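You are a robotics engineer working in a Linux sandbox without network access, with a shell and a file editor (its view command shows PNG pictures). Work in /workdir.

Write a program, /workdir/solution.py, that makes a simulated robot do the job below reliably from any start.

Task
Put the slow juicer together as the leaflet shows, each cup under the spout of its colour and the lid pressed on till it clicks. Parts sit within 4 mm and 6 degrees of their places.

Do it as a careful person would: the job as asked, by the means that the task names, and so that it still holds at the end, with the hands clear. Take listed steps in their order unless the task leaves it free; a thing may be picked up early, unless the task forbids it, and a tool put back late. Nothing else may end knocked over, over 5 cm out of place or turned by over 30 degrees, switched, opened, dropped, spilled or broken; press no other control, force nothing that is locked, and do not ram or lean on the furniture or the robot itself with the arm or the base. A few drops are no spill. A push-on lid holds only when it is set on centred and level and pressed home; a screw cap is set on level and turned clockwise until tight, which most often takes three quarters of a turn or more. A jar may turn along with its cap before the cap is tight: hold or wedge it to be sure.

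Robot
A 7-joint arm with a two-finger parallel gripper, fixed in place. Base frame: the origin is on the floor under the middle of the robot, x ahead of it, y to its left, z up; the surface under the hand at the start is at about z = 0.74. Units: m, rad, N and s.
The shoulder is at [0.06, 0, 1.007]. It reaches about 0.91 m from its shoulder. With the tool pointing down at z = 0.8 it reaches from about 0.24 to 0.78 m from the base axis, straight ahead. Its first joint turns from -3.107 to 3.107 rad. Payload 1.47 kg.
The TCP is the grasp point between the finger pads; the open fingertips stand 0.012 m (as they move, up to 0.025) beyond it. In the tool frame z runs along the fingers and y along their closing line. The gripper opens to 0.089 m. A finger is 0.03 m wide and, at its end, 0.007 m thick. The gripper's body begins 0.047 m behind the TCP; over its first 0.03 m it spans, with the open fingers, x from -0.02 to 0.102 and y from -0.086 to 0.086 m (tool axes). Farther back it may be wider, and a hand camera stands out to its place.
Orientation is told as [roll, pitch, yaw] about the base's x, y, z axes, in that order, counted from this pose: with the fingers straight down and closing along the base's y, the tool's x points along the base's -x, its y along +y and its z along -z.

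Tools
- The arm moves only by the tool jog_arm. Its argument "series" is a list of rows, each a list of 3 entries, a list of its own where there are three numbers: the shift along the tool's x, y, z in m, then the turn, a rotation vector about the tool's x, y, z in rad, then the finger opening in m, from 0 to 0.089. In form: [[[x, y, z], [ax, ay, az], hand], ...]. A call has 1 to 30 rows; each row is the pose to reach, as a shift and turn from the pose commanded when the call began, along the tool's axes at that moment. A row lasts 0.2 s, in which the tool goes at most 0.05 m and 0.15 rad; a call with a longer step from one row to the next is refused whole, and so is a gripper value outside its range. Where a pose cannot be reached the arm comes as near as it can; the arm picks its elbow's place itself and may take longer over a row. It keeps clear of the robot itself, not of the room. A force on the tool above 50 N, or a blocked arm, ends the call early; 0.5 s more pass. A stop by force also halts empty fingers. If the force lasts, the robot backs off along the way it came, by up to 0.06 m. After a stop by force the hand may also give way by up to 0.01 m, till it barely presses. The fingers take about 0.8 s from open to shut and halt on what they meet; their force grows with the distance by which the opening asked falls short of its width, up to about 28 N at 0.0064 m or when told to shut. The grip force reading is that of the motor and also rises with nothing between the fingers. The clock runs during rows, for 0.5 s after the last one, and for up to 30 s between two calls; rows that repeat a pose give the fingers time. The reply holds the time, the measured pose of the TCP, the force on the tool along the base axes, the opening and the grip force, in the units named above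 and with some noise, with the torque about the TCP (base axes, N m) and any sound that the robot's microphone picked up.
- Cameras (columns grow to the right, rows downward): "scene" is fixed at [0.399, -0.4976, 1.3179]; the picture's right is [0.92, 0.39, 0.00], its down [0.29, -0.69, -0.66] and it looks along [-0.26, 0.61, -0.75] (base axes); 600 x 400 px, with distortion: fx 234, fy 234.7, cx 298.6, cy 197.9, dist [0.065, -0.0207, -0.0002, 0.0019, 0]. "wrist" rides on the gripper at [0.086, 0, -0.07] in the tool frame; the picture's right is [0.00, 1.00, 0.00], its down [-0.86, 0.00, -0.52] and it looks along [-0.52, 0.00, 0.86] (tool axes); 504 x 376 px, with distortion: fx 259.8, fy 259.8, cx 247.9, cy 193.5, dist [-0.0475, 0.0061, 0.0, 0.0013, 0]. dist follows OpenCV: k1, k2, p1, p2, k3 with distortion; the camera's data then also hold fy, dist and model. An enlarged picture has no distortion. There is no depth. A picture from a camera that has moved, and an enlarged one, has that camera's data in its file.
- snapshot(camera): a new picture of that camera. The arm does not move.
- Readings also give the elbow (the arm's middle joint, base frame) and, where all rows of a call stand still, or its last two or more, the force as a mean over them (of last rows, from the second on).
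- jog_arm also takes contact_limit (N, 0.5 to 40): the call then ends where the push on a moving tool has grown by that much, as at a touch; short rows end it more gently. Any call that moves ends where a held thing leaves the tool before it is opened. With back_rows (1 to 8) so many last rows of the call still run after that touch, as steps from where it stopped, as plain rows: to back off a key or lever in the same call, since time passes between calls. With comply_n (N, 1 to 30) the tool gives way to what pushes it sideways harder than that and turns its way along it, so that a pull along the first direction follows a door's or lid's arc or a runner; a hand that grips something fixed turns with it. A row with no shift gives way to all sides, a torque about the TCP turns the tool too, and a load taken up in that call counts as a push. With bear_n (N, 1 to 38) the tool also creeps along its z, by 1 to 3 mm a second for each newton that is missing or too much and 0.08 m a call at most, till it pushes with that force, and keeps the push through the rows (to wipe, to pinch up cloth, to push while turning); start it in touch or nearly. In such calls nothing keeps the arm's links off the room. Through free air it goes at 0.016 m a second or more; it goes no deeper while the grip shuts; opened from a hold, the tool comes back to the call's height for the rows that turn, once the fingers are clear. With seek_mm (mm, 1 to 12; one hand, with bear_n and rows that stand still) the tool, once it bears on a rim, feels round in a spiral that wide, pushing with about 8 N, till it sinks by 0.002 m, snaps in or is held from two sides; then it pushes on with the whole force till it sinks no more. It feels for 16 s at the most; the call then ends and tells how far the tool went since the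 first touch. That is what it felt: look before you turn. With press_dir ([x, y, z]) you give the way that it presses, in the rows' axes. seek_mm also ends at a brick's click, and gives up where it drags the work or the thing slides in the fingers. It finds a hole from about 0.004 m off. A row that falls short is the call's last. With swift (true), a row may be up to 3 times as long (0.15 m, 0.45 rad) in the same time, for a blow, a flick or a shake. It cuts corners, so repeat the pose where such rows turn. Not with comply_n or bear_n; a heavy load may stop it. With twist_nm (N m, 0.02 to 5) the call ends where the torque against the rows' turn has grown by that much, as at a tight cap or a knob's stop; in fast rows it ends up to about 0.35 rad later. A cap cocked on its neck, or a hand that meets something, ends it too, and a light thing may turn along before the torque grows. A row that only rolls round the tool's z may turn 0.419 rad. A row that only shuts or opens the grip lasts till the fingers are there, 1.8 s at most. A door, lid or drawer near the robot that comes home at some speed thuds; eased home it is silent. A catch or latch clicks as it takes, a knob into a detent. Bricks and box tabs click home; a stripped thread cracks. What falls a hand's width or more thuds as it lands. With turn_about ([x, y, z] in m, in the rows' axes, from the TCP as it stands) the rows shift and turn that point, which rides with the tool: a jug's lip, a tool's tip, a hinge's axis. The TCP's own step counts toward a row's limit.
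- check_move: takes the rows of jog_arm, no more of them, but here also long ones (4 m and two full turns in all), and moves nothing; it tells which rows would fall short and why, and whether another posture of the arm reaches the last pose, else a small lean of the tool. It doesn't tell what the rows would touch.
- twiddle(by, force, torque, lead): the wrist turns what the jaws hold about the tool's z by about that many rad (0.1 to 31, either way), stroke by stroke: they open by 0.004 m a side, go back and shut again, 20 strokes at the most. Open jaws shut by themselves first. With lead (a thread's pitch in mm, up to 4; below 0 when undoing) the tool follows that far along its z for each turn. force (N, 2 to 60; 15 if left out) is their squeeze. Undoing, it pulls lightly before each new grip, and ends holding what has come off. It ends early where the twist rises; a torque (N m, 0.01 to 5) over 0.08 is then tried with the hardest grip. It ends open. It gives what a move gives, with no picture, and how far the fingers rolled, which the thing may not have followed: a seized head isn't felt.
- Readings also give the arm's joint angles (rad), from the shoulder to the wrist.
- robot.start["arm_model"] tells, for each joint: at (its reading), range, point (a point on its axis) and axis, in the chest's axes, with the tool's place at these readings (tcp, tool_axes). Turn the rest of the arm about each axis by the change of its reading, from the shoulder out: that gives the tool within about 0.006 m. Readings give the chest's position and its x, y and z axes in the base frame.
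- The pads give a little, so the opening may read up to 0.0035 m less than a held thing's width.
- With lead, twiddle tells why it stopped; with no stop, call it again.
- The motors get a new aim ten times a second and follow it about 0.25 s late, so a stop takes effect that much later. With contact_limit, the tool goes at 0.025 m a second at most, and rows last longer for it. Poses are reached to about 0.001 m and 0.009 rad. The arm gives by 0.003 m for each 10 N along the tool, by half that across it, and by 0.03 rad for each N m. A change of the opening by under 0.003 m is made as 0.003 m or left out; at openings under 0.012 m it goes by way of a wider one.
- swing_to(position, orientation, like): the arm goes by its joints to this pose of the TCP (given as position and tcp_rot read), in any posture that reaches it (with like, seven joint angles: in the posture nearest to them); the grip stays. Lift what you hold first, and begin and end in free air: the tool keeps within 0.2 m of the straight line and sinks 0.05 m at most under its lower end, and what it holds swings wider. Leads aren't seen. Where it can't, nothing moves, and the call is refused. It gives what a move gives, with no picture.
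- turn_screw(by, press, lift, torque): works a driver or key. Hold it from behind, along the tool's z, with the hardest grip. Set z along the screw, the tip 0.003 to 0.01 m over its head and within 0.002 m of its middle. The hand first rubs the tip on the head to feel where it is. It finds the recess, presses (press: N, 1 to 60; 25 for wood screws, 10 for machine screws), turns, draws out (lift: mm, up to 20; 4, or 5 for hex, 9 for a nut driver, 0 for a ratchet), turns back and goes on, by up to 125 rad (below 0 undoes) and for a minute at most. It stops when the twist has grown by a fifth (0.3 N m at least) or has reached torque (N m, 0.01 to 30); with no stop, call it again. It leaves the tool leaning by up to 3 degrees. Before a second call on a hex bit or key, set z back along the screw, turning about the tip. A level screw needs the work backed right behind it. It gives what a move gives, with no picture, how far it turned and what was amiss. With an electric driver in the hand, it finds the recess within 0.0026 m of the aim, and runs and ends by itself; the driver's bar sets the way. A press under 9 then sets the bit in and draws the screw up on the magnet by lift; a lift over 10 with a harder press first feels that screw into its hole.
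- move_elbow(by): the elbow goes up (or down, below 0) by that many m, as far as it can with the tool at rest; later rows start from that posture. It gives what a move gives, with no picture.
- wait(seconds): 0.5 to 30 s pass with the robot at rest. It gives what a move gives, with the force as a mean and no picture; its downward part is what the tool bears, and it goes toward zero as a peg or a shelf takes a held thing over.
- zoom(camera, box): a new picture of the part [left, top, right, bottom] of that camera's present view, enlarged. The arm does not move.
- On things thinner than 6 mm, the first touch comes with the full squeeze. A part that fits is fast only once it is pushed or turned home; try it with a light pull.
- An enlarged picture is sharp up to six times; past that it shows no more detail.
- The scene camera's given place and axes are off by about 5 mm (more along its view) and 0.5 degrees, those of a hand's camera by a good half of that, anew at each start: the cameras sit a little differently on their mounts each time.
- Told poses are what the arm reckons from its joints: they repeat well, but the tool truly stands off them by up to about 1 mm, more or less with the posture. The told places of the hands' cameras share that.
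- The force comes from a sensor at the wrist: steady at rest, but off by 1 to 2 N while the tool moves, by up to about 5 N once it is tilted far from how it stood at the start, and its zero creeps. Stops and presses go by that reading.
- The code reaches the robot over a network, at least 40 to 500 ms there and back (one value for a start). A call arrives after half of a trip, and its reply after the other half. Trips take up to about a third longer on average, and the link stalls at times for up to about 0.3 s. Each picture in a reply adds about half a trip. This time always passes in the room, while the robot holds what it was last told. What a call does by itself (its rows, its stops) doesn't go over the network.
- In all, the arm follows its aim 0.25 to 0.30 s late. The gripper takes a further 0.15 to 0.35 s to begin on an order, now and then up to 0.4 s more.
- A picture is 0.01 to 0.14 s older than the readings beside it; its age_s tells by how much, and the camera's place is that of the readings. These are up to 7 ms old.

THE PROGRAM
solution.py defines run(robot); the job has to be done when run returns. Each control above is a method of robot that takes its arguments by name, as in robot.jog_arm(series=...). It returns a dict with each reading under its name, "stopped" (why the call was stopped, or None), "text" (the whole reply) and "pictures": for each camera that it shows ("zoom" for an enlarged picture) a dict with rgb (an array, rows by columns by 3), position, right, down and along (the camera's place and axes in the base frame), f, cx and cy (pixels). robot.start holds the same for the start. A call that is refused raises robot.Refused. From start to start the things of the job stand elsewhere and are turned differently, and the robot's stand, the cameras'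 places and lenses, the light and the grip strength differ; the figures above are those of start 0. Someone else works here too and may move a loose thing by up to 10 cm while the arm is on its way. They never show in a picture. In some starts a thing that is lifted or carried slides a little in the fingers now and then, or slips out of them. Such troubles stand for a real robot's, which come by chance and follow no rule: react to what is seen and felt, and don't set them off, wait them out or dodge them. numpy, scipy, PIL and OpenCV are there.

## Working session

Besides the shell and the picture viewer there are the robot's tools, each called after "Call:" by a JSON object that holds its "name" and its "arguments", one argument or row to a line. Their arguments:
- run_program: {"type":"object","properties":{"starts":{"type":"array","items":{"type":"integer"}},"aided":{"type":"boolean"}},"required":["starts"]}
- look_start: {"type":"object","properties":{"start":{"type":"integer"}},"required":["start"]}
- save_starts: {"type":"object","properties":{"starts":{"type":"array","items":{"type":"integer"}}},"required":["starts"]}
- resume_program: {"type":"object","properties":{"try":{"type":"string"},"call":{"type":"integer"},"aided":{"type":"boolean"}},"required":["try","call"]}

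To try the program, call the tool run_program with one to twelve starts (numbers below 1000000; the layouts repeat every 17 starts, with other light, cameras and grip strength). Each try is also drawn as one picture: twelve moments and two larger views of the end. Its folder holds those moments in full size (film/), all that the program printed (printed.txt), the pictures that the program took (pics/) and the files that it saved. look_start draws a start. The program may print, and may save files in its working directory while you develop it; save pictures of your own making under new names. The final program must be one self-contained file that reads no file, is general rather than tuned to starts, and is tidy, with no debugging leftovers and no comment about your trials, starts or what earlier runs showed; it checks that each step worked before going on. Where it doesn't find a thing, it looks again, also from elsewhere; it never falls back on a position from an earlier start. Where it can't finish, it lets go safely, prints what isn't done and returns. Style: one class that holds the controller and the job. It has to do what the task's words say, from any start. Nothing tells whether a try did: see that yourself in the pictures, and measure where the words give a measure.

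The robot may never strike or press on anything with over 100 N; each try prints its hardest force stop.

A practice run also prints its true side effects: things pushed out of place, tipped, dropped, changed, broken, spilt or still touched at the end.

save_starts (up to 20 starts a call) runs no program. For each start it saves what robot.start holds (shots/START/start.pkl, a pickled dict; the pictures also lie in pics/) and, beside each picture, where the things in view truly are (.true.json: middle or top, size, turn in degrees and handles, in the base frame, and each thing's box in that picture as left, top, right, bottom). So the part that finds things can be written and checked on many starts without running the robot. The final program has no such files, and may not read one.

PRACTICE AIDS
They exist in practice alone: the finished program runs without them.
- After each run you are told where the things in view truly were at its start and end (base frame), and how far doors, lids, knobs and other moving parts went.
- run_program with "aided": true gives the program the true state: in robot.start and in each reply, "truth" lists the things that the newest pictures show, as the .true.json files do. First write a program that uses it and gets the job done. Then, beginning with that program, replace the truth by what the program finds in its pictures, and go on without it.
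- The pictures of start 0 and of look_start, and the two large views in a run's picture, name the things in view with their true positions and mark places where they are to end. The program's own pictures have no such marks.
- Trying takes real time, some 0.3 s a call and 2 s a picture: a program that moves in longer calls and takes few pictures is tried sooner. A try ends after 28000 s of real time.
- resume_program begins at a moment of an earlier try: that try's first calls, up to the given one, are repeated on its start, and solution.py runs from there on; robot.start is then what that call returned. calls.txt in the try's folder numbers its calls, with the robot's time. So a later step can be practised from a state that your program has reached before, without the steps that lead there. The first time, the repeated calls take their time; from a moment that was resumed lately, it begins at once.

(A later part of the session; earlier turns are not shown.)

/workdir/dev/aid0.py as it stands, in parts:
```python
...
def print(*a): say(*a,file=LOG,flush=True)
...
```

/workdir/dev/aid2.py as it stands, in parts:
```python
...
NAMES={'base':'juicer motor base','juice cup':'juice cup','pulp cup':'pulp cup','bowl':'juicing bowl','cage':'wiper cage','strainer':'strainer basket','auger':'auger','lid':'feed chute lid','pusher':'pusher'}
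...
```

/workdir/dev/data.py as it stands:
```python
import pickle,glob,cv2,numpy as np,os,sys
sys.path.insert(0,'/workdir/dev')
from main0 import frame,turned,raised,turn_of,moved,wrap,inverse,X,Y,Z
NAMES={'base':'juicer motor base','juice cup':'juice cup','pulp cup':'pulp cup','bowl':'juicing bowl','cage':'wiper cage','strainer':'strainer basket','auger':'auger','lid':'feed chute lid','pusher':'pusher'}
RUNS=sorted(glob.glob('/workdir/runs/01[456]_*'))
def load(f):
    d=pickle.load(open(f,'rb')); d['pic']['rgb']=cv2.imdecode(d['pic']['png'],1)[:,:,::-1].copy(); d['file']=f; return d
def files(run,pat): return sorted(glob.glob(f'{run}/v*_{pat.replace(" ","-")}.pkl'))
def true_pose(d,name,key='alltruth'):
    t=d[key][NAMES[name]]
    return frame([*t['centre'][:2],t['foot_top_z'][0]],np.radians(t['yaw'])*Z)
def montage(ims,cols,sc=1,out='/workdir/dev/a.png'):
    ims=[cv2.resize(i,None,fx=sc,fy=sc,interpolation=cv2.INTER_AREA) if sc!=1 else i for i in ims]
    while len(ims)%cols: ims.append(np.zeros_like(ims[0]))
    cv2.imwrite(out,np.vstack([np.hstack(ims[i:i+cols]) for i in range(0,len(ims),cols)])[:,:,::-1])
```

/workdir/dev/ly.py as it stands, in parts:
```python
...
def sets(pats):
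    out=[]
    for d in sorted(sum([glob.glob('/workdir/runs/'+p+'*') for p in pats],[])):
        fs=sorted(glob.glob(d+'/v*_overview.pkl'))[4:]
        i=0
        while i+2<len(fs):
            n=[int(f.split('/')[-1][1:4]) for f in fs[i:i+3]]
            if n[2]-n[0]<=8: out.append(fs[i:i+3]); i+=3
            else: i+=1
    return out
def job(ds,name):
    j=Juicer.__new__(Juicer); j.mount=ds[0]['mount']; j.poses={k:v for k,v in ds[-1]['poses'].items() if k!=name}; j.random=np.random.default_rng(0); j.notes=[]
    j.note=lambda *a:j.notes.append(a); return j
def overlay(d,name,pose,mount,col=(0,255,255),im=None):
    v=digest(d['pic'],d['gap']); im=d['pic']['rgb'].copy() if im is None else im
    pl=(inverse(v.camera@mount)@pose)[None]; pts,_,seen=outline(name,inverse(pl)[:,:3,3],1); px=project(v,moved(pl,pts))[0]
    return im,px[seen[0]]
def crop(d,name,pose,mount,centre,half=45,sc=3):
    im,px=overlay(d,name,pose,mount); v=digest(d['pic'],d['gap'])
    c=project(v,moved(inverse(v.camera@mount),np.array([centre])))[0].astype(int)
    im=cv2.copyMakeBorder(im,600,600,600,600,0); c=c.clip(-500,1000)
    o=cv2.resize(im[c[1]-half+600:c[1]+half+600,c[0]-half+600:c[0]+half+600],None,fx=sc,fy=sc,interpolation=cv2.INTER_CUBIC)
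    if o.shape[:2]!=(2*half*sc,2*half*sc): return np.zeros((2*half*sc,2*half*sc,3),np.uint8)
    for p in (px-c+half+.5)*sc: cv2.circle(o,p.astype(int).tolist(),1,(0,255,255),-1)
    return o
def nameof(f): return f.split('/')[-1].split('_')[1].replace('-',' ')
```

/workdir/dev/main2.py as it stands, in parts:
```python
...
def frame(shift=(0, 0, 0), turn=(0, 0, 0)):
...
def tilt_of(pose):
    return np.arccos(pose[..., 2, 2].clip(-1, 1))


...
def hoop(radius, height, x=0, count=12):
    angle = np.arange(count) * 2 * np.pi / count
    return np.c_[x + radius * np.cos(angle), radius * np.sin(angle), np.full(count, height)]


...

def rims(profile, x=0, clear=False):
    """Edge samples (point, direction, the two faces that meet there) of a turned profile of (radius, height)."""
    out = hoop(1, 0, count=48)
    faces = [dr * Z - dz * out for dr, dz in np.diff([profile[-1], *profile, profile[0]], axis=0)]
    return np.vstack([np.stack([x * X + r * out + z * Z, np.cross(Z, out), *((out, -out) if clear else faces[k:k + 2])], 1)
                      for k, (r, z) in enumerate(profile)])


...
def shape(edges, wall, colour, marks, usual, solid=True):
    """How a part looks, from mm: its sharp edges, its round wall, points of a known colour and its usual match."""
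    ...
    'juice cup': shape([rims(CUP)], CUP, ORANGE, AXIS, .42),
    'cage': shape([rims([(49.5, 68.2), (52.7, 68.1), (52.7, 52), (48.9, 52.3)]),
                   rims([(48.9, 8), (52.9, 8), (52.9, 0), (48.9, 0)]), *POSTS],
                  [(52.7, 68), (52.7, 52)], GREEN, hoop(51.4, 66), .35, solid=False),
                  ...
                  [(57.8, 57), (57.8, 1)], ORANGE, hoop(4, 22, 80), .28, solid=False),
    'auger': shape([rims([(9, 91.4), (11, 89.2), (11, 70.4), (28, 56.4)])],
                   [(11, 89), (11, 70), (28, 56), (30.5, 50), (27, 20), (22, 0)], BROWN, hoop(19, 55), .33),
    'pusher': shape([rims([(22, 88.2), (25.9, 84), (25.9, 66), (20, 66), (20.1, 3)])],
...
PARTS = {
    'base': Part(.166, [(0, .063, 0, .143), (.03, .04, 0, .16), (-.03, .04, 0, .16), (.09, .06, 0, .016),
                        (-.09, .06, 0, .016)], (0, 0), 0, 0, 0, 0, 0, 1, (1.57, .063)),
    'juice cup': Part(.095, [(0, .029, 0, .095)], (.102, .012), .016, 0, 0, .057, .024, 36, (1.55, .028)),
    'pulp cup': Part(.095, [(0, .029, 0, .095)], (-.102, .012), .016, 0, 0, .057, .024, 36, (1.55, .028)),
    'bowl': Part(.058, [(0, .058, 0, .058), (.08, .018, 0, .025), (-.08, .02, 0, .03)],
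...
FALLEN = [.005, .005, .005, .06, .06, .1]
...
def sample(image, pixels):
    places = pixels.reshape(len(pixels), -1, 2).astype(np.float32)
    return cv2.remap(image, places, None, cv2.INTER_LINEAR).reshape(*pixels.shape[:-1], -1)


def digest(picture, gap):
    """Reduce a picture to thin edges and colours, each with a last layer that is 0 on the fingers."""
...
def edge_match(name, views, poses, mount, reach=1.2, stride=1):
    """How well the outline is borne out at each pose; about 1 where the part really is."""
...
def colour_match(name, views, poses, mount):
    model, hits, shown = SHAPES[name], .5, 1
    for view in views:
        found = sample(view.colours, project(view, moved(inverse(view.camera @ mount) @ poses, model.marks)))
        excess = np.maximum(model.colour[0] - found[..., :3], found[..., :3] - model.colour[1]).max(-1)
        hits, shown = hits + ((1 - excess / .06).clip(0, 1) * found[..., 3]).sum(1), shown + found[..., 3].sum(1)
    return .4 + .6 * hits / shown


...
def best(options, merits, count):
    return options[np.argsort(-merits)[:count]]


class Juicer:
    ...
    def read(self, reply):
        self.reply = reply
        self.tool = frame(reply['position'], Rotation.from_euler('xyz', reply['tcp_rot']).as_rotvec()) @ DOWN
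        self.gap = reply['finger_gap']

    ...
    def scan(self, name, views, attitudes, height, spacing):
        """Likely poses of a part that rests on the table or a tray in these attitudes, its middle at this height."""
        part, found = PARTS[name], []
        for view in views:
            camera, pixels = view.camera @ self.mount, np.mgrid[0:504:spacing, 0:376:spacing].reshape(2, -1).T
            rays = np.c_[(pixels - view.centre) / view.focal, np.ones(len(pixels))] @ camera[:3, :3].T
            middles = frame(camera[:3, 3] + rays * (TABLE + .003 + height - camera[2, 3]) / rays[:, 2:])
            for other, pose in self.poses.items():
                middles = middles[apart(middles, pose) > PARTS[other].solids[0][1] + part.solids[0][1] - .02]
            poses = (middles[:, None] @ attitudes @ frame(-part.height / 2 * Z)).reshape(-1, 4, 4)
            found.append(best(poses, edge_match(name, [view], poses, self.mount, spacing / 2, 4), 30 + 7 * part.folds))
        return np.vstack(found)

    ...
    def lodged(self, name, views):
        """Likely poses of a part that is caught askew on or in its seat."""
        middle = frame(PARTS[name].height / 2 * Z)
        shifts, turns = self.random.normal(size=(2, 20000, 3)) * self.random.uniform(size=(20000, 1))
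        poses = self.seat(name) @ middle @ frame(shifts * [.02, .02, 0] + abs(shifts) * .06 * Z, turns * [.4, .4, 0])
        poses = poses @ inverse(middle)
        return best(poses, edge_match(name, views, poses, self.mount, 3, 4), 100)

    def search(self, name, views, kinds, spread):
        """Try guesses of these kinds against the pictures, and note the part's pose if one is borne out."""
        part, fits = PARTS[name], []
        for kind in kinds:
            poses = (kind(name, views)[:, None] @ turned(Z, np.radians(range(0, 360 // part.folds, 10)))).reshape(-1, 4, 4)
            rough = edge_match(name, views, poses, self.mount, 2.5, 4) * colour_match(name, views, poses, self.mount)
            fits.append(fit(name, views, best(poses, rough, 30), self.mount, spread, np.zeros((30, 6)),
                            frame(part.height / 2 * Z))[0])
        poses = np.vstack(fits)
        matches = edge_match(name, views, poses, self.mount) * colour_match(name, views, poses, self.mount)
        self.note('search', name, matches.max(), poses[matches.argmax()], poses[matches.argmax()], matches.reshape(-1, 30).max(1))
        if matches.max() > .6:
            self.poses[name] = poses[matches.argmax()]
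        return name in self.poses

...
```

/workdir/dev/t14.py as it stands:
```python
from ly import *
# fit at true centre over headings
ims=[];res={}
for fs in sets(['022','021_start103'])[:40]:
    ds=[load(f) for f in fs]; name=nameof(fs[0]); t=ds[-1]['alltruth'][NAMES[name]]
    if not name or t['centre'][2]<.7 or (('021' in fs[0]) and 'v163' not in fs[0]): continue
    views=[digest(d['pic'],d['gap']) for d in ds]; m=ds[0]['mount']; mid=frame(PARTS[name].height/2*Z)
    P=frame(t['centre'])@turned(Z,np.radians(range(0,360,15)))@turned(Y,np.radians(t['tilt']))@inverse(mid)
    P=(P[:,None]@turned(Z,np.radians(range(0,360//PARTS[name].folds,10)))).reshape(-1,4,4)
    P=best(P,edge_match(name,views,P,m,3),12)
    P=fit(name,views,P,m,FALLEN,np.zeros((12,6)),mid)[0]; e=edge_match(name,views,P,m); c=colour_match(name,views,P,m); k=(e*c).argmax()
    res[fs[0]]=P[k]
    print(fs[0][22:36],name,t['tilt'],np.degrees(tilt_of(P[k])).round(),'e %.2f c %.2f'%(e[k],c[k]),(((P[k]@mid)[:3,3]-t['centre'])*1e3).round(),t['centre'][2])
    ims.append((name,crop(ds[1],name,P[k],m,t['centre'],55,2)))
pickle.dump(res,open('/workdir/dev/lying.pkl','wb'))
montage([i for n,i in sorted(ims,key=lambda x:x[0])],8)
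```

View /workdir/dev/a.png

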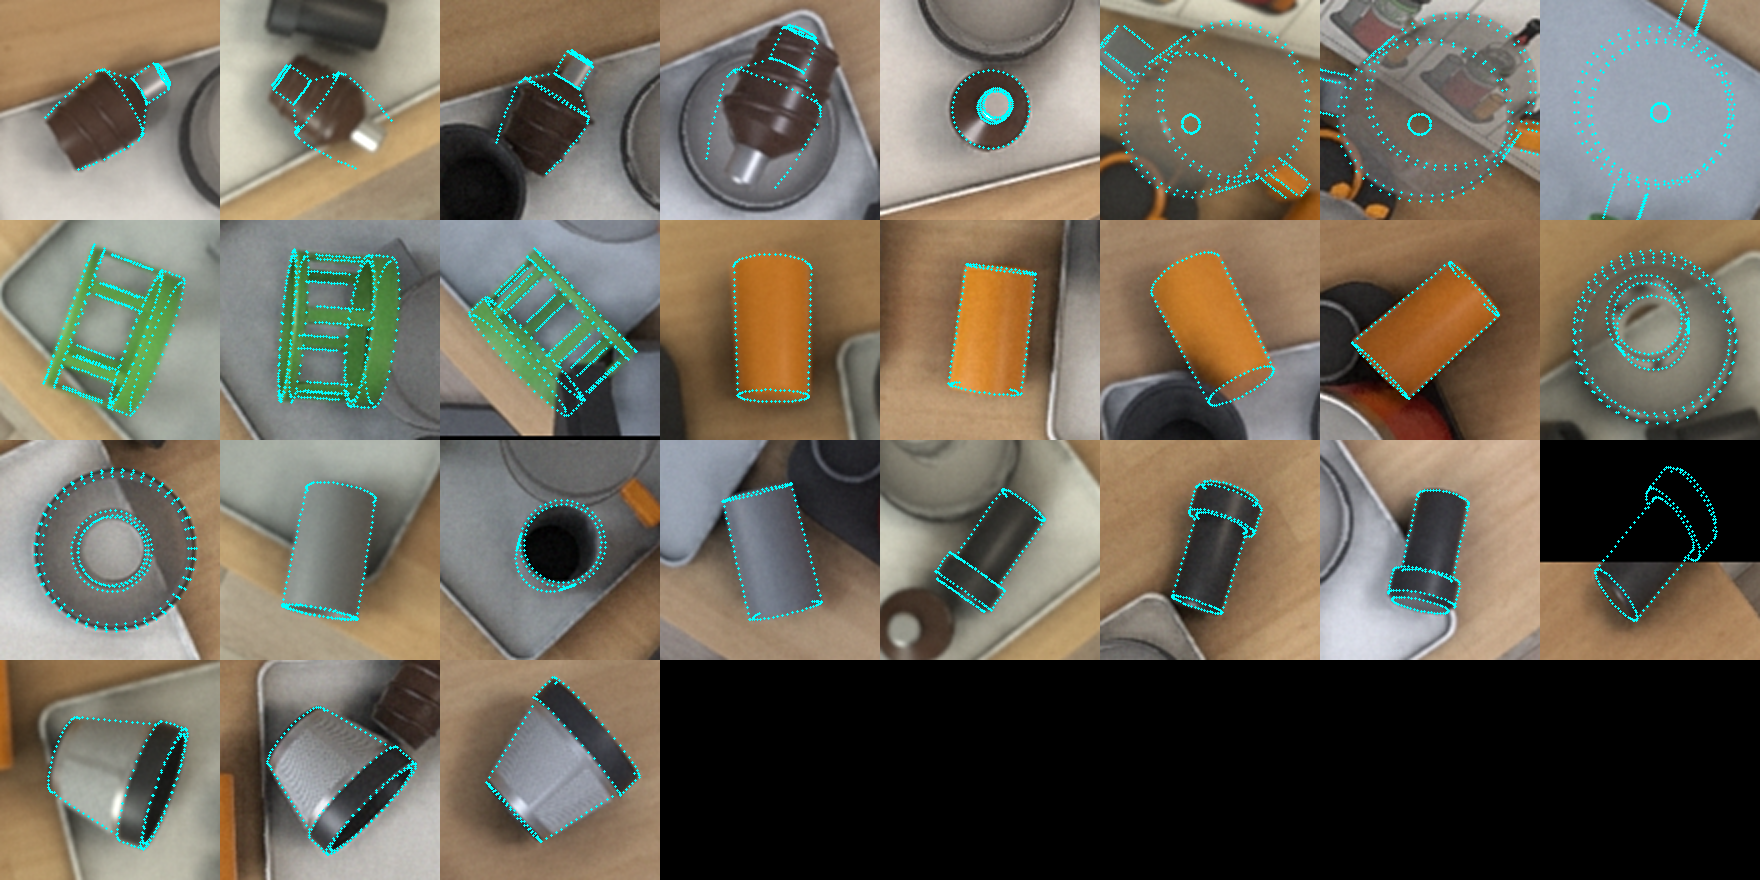

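```bash
cd /workdir && python - <<'EOF'
p='/workdir/dev/main2.py'; s=open(p).read()
def rep(a,b,n=1):
    global s
    assert s.count(a)==n,(a,s.count(a)); s=s.replace(a,b)
rep('''def rims(profile, x=0, clear=False):''','''def rims(profile, x=0, clear=False, ring=False):''')
rep('''    faces = [dr * Z - dz * out for dr, dz in np.diff([profile[-1], *profile, profile[0]], axis=0)]
''','''    first, last = (profile[-1], profile[0]) if ring else ((0, profile[0][1]), (0, profile[-1][1]))
    faces = [dr * Z - dz * out for dr, dz in np.diff([first, *profile, last], axis=0)]
''')
rep("(52.7, 52), (48.9, 52.3)])","(52.7, 52), (48.9, 52.3)], ring=True)")
rep("(52.9, 0), (48.9, 0)])","(52.9, 0), (48.9, 0)], ring=True)")
rep("(11, 70.4), (28, 56.4)])]","(11, 70.4), (28, 56.4), (20, 0)])]")
rep("BROWN, hoop(19, 55), .33)","BROWN, np.vstack([hoop(19, 55), hoop(14, 10, count=6)]), .33)")
open(p,'w').write(s)
EOF
cd dev && sed -i 's/ims.append((name,crop(ds\[1\],name,P\[k\],m,t\[.centre.\],55,2)))/ims+=[(name,crop(d,name,P[k],m,t["centre"],45,3)) for d in ds if name in ("auger",)]/; s/,8)$/,6)/' t14.py && python t14.py | grep "auger\|pusher\|cup"; cat > t15.py <<'EOF'
from ly import *
# true-pose edge & colour in surveys
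import collections
R=collections.defaultdict(list)
for d in sorted(glob.glob('/workdir/runs/01[78]*')+glob.glob('/workdir/runs/022*')):
    fs=sorted(glob.glob(d+'/v*_overview.pkl'))[:4]; ds=[load(f) for f in fs]; views=[digest(x['pic'],x['gap']) for x in ds]
    last=load(sorted(glob.glob(d+'/v*_stillthere.pkl'))[0])
    for name,p in last['poses'].items():
        R[name].append((edge_match(name,views,p[None],last['mount'])[0],(colour_match(name,views,p[None],last['mount'])[0]-.4)/.6))
for n,v in R.items(): v=np.array(v); print(n,np.percentile(v[:,0],[0,20,50,100]).round(2),np.percentile(v[:,1],[0,20,50,100]).round(2))
EOF
python t15.py
```

```text
t103/v163_auge auger 84 83.0 e 0.66 c 0.98 [ 1.  1. -2.] 0.774
t111/v041_juic juice cup 89 88.0 e 0.95 c 0.99 [-0. -1. -1.] 0.768
t111/v064_pulp pulp cup 80 80.0 e 0.70 c 0.97 [-0.  0. -1.] 0.779
t111/v087_push pusher 85 84.0 e 0.44 c 0.99 [ 2. -0. -2.] 0.768
t111/v110_auge auger 84 84.0 e 0.58 c 0.87 [ 1. -0. -1.] 0.775
t112/v041_juic juice cup 89 89.0 e 1.02 c 0.99 [2. 0. 0.] 0.768
t112/v064_pulp pulp cup 0 1.0 e 0.67 c 0.98 [ 2. -0.  1.] 0.792
t112/v087_push pusher 85 87.0 e 0.63 c 0.99 [-0. -0. -1.] 0.764
t112/v110_auge auger 84 83.0 e 0.41 c 0.94 [-0.  2.  2.] 0.774
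t113/v041_juic juice cup 101 99.0 e 0.94 c 0.99 [ 0. -1.  0.] 0.777
t113/v064_pulp pulp cup 89 88.0 e 0.90 c 0.87 [-0.  1.  1.] 0.768
t113/v087_push pusher 75 75.0 e 0.75 c 0.97 [ 1.  0. -0.] 0.771
t113/v110_auge auger 92 92.0 e 0.50 c 0.94 [ 0. -1. -1.] 0.894
t114/v041_juic juice cup 78 78.0 e 1.00 c 0.99 [1. 2. 0.] 0.776
t114/v087_push pusher 85 88.0 e 0.71 c 0.97 [-0. -1.  1.] 0.764
t114/v104_auge auger 0 1.0 e 1.24 c 0.86 [-0.  2. -1.] 0.79
base [1.01 1.08 1.11 1.23] [0.4  0.59 0.64 0.9 ]
juice cup [0.76 0.8  0.94 0.99] [0.72 0.9  0.96 0.99]
cage [0.8  0.86 0.9  1.02] [0.93 0.96 0.96 0.98]
strainer [0.84 0.97 1.06 1.22] [0.68 0.94 0.98 0.98]
lid [0.9  1.03 1.1  1.33] [0.85 0.92 0.94 0.98]
bowl [0.91 0.96 1.17 1.36] [0.98 0.98 0.98 0.99]
auger [0.85 1.   1.06 1.17] [0.68 0.78 0.8  0.88]
pusher [0.75 0.85 0.94 1.18] [0.83 0.89 0.95 0.99]
pulp cup [0.7  0.78 0.96 1.05] [0.78 0.97 0.98 0.99]
```

View /workdir/dev/a.png

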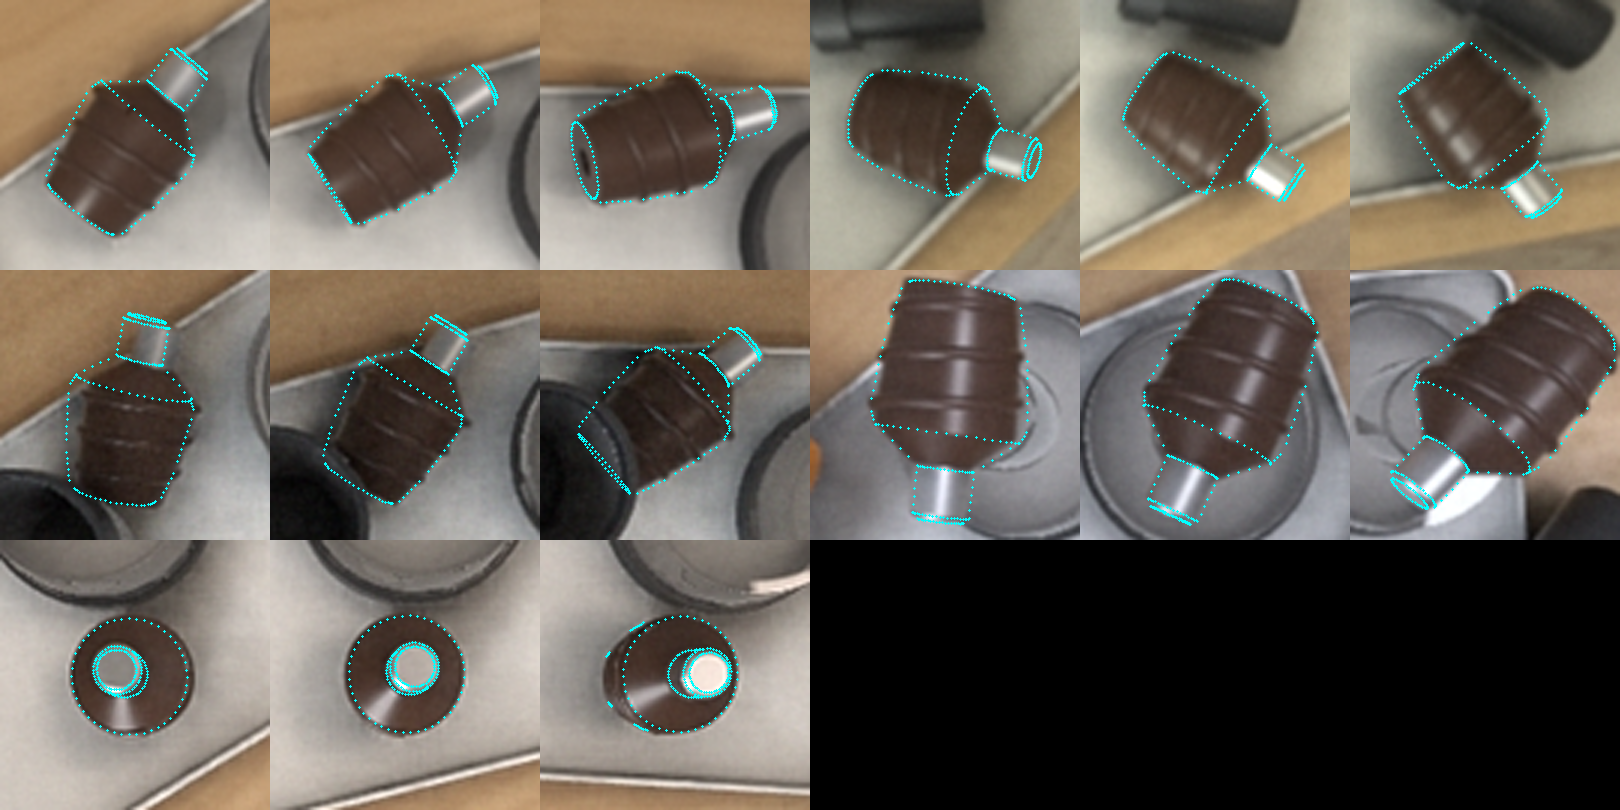

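```bash
cd /workdir && python - <<'EOF'
p='/workdir/dev/main2.py'; s=open(p).read()
def rep(a,b,n=1):
    global s
    assert s.count(a)==n,(a,s.count(a)); s=s.replace(a,b)
def between(a,b,new):
    global s
    i=s.index(a); j=s.index(b,i); s=s[:i]+new+s[j:]
rep("[(11, 89), (11, 70), (28, 56), (30.5, 50), (27, 20), (22, 0)]","[(11, 89), (11, 70), (28, 56), (20.5, 0)]")
rep("hoop(14, 10, count=6)]), .33)","AXIS[:4]]), .33)")
rep("    return .4 + .6 * hits / shown\n","""    return hits / shown


def likeness(name, views, poses, mount, reach=1.2, stride=1):
    edges = np.minimum(edge_match(name, views, poses, mount, reach, stride), reach)
    return edges * np.minimum(.1 + colour_match(name, views, poses, mount), 1)
""")
rep("""            found.append(best(poses, edge_match(name, [view], poses, self.mount, spacing / 2, 4), 30 + 7 * part.folds))
""","""            if part.folds > 1:
                poses = best(poses, colour_match(name, [view], poses, self.mount), 8000)
            found.append(best(poses, edge_match(name, [view], poses, self.mount, spacing / 2, 4), 30 + 7 * part.folds))
""")
rep("rough = edge_match(name, views, poses, self.mount, 2.5, 4) * colour_match(name, views, poses, self.mount)","rough = likeness(name, views, poses, self.mount, 2.5, 4)")
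rep("matches = edge_match(name, views, poses, self.mount) * colour_match(name, views, poses, self.mount)","matches = likeness(name, views, poses, self.mount)")
rep("return best(poses, edge_match(name, views, poses, self.mount, 3, 4), 100)","return best(poses, likeness(name, views, poses, self.mount, 3, 4), 100)")
open(p,'w').write(s)
EOF
cd dev && cat > t16.py <<'EOF'
from ly import *
import sys
from multiprocessing import Pool
def one(fs):
    ds=[load(f) for f in fs]; name=nameof(fs[0]); t=ds[-1]['alltruth'][NAMES[name]]
    views=[digest(d['pic'],d['gap']) for d in ds]; j=job(ds,name); mid=frame(PARTS[name].height/2*Z)
    t0=time.time(); j.search(name,views,[j.standing,j.lying,j.lodged],FALLEN); n=j.notes[-1]; T=time.time()-t0
    e=np.linalg.norm((n[3]@mid)[:3,3]-t['centre'])
    # absent test: blank out neighbourhood of true place
    j=job(ds,name); kinds=[(lambda k:(lambda nm,v:(lambda P:P[np.linalg.norm((P@mid)[:,:2,3]-t['centre'][:2],axis=1)>.09])(k(nm,v))))(k) for k in (j.standing,j.lying)]
    j.poses['bowl' if name!='bowl' else 'lid']=frame(t['centre'])
    try: j.search(name,views,kinds,FALLEN); f=j.notes[-1][5].round(2)
    except Exception as ex: f=None
    return f"{fs[0][22:31]} {name:9s} {t['tilt']:3d} q {n[2]:.2f} {n[5].round(2)} err {e*1e3:.0f} tilt {np.degrees(tilt_of(n[3])):.0f} false {f} {T:.0f}s"
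if __name__=='__main__':
    cv2.setNumThreads(1)
    S=[fs for fs in sets(sys.argv[1:]) if nameof(fs[0]) and not ('021_start103' in fs[0] and int(fs[0].split('/')[-1][1:4])>200)]
    with Pool(2) as p:
        for r in sorted(p.map(one,S),key=lambda r:r[10:19]): print(r)
EOF
OMP_NUM_THREADS=1 OPENBLAS_NUM_THREADS=1 python t16.py 022 021_start103
```

```text
multiprocessing.pool.RemoteTraceback: 
"""
Traceback (most recent call last):
  File "/workdir/dev/t16.py", line 7, in one
    t0=time.time(); j.search(name,views,[j.standing,j.lying,j.lodged],FALLEN); n=j.notes[-1]; T=time.time()-t0
                    ~~~~~~~~^^^^^^^^^^^^^^^^^^^^^^^^^^^^^^^^^^^^^^^^^^^^^^^^^
  File "/workdir/dev/main2.py", line 502, in search
    poses = (kind(name, views)[:, None] @ turned(Z, np.radians(range(0, 360 // part.folds, 10)))).reshape(-1, 4, 4)
             ~~~~^^^^^^^^^^^^^
  File "/workdir/dev/main2.py", line 488, in lying
    return self.scan(name, views, turned(Z, np.radians(range(0, 360, 15))) @ turned(Y, tilt), height, 8)
           ~~~~~~~~~^^^^^^^^^^^^^^^^^^^^^^^^^^^^^^^^^^^^^^^^^^^^^^^^^^^^^^^^^^^^^^^^^^^^^^^^^^^^^^^^^^^^
  File "/workdir/dev/main2.py", line 479, in scan
    poses = best(poses, colour_match(name, [view], poses, self.mount), 8000)
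                        ~~~~~~~~~~~~^^^^^^^^^^^^^^^^^^^^^^^^^^^^^^^^^
  File "/workdir/dev/main2.py", line 273, in colour_match
    found = sample(view.colours, project(view, moved(inverse(view.camera @ mount) @ poses, model.marks)))
  File "/workdir/dev/main2.py", line 199, in sample
    return cv2.remap(image, places, None, cv2.INTER_LINEAR).reshape(*pixels.shape[:-1], -1)
           ~~~~~~~~~^^^^^^^^^^^^^^^^^^^^^^^^^^^^^^^^^^^^^^^
cv2.error: OpenCV(4.12.0) /io/opencv/modules/imgproc/src/imgwarp.cpp:1713: error: (-215:Assertion failed) dst.cols < SHRT_MAX && dst.rows < SHRT_MAX && src.cols < SHRT_MAX && src.rows < SHRT_MAX in function 'remap'

"""

The above exception was the direct cause of the following exception:

Traceback (most recent call last):
  File "/workdir/dev/t16.py", line 19, in <module>
    for r in sorted(p.map(one,S),key=lambda r:r[10:19]): print(r)
                    ~~~~~^^^^^^^
cv2.error: OpenCV(4.12.0) /io/opencv/modules/imgproc/src/imgwarp.cpp:1713: error: (-215:Assertion failed) dst.cols < SHRT_MAX && dst.rows < SHRT_MAX && src.cols < SHRT_MAX && src.rows < SHRT_MAX in function 'remap'
```

```bash
cd /workdir && python - <<'EOF'
p='/workdir/dev/main2.py'; s=open(p).read()
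a="""    places = pixels.reshape(len(pixels), -1, 2).astype(np.float32)
    return cv2.remap(image, places, None, cv2.INTER_LINEAR).reshape(*pixels.shape[:-1], -1)
"""
b="""    batches = np.array_split(np.float32(pixels.reshape(len(pixels), -1, 2)), len(pixels) // 30000 + 1)
    return np.vstack([cv2.remap(image, some, None, cv2.INTER_LINEAR) for some in batches]).reshape(*pixels.shape[:-1], -1)
"""
assert a in s; open(p,'w').write(s.replace(a,b))
EOF
cd dev; OMP_NUM_THREADS=1 OPENBLAS_NUM_THREADS=1 python t16.py 022 021_start103
```

```text
t103/v163 auger      84 q 0.68 [0.29 0.68 0.14] err 2 tilt 83 false [0.14 0.35] 8s
t103/v172 auger      84 q 0.64 [0.25 0.64 0.  ] err 451 tilt 75 false [0.13 0.64] 8s
t103/v185 auger      84 q 0.70 [0.25 0.7  0.13] err 1 tilt 83 false [0.24 0.44] 8s
t103/v198 auger      84 q 0.71 [0.26 0.71 0.32] err 1 tilt 84 false [0.37 0.47] 8s
t111/v110 auger      84 q 0.51 [0.24 0.51 0.09] err 1 tilt 84 false [0.23 0.47] 8s
t112/v110 auger      84 q 0.72 [0.48 0.72 0.27] err 392 tilt 81 false [0.48 0.72] 8s
t113/v110 auger      92 q 0.33 [0.21 0.33 0.18] err 408 tilt 88 false [0.21 0.33] 10s
t114/v104 auger       0 q 0.99 [0.99 0.66 0.27] err 3 tilt 2 false [0.38 0.66] 10s
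t114/v127 auger       0 q 0.93 [0.93 0.42 0.43] err 2 tilt 3 false [0.27 0.42] 10s
t111/v201 bowl       10 q 0.63 [0.63 0.62 0.37] err 5 tilt 8 false [0.35 0.62] 25s
t112/v213 bowl      128 q 0.65 [0.28 0.65 0.3 ] err 282 tilt 96 false [0.28 0.65] 30s
t113/v195 bowl        0 q 0.78 [0.78 0.63 0.42] err 308 tilt 4 false [0.78 0.66] 32s
t114/v219 bowl        0 q 0.84 [0.84 0.6  0.54] err 3 tilt 0 false [0.41 0.6 ] 32s
t111/v133 cage       90 q 0.83 [0.14 0.83 0.24] err 3 tilt 90 false [0.08 0.11] 15s
t112/v133 cage       90 q 0.85 [0.16 0.85 0.07] err 2 tilt 90 false [0.11 0.16] 14s
t113/v133 cage       90 q 0.87 [0.13 0.87 0.26] err 3 tilt 90 false [0.11 0.26] 18s
t114/v150 cage       10 q 0.84 [0.84 0.51 0.24] err 4 tilt 11 false [0.11 0.51] 18s
t111/v041 juice cup  89 q 0.96 [0.35 0.96 0.33] err 2 tilt 88 false [0.11 0.23] 5s
t112/v041 juice cup  89 q 1.02 [0.23 1.02 0.17] err 2 tilt 90 false [0.1  0.16] 6s
t113/v041 juice cup 101 q 0.90 [0.36 0.9  0.15] err 1 tilt 97 false [0.36 0.23] 6s
t114/v041 juice cup  78 q 0.99 [0.28 0.99 0.32] err 2 tilt 79 false [0.15 0.14] 7s
t111/v178 lid         6 q 0.82 [0.61 0.82 0.37] err 545 tilt 98 false [0.27 0.82] 9s
t112/v190 lid         5 q 1.17 [1.17 0.86 0.5 ] err 1 tilt 6 false [0.22 0.86] 9s
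t114/v196 lid       114 q 0.78 [0.21 0.78 0.54] err 125 tilt 100 false [0.21 0.78] 11s
t111/v064 pulp cup   80 q 0.70 [0.61 0.7  0.53] err 3 tilt 80 false [0.61 0.61] 5s
t112/v064 pulp cup    0 q 0.72 [0.68 0.53 0.72] err 181 tilt 5 false [0.64 0.53] 6s
t113/v064 pulp cup   89 q 0.95 [0.5  0.95 0.53] err 505 tilt 90 false [0.5  0.95] 6s
t114/v064 pulp cup   89 q 0.73 [0.73 0.52 0.56] err 811 tilt 11 false [0.73 0.52] 6s
t111/v087 pusher     85 q 0.72 [0.72 0.46 0.15] err 386 tilt 9 false [0.72 0.48] 8s
t112/v087 pusher     85 q 0.82 [0.82 0.63 0.  ] err 533 tilt 3 false [0.82 0.55] 9s
t113/v087 pusher     75 q 0.73 [0.67 0.73 0.02] err 2 tilt 77 false [0.67 0.37] 10s
t114/v087 pusher     85 q 0.71 [0.46 0.71 0.02] err 1 tilt 88 false [0.5  0.57] 10s
t111/v156 strainer   75 q 0.89 [0.13 0.89 0.12] err 4 tilt 77 false [0.13 0.53] 6s
t112/v164 strainer   75 q 0.85 [0.3  0.85 0.33] err 5 tilt 75 false [0.3  0.54] 6s
t113/v156 strainer   75 q 0.83 [0.18 0.83 0.27] err 2 tilt 75 false [0.18 0.43] 8s
t114/v174 strainer   93 q 0.82 [0.29 0.82 0.14] err 279 tilt 79 false [0.29 0.82] 8s
```

```bash
cd /workdir/dev && cat > t17.py <<'EOF'
from ly import *
import sys
from multiprocessing import Pool
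def one(fs):
    ds=[load(f) for f in fs]; name=nameof(fs[0]); t=ds[-1]['alltruth'][NAMES[name]]
    views=[digest(d['pic'],d['gap']) for d in ds]; mid=frame(PARTS[name].height/2*Z)
    j=job(ds,name); kinds=[(lambda k:(lambda nm,v:(lambda P:P[np.linalg.norm((P@mid)[:,:2,3]-t['centre'][:2],axis=1)>.09])(k(nm,v))))(k) for k in (j.standing,j.lying)]
    j.poses['bowl' if name!='bowl' else 'lid']=frame(t['centre'])
    j.search(name,views,kinds,FALLEN); n=j.notes[-1]; c=(n[3]@mid)[:3,3]
    if n[2]<.5: return None
    ks=[len([p for p in overlay(d,name,n[3],j.mount)[1] if 0<p[0]<504 and 0<p[1]<376]) for d in ds]; k=int(np.argmax(ks))
    im=crop(ds[k],name,n[3],j.mount,c,55,2)
    cv2.putText(im,f'{name} {n[2]:.2f} {ks}',(3,12),cv2.FONT_HERSHEY_SIMPLEX,.42,(255,255,0),1)
    return name,im
if __name__=='__main__':
    cv2.setNumThreads(1)
    S=[fs for fs in sets(sys.argv[1:]) if nameof(fs[0]) and not ('021_start103' in fs[0] and int(fs[0].split('/')[-1][1:4])>200)]
    with Pool(2) as p: R=[r for r in p.map(one,S) if r]
    montage([i for n,i in sorted(R,key=lambda x:x[0])],8)
EOF
OMP_NUM_THREADS=1 OPENBLAS_NUM_THREADS=1 python t17.py 022 021_start103
```

```text
(no output)
```

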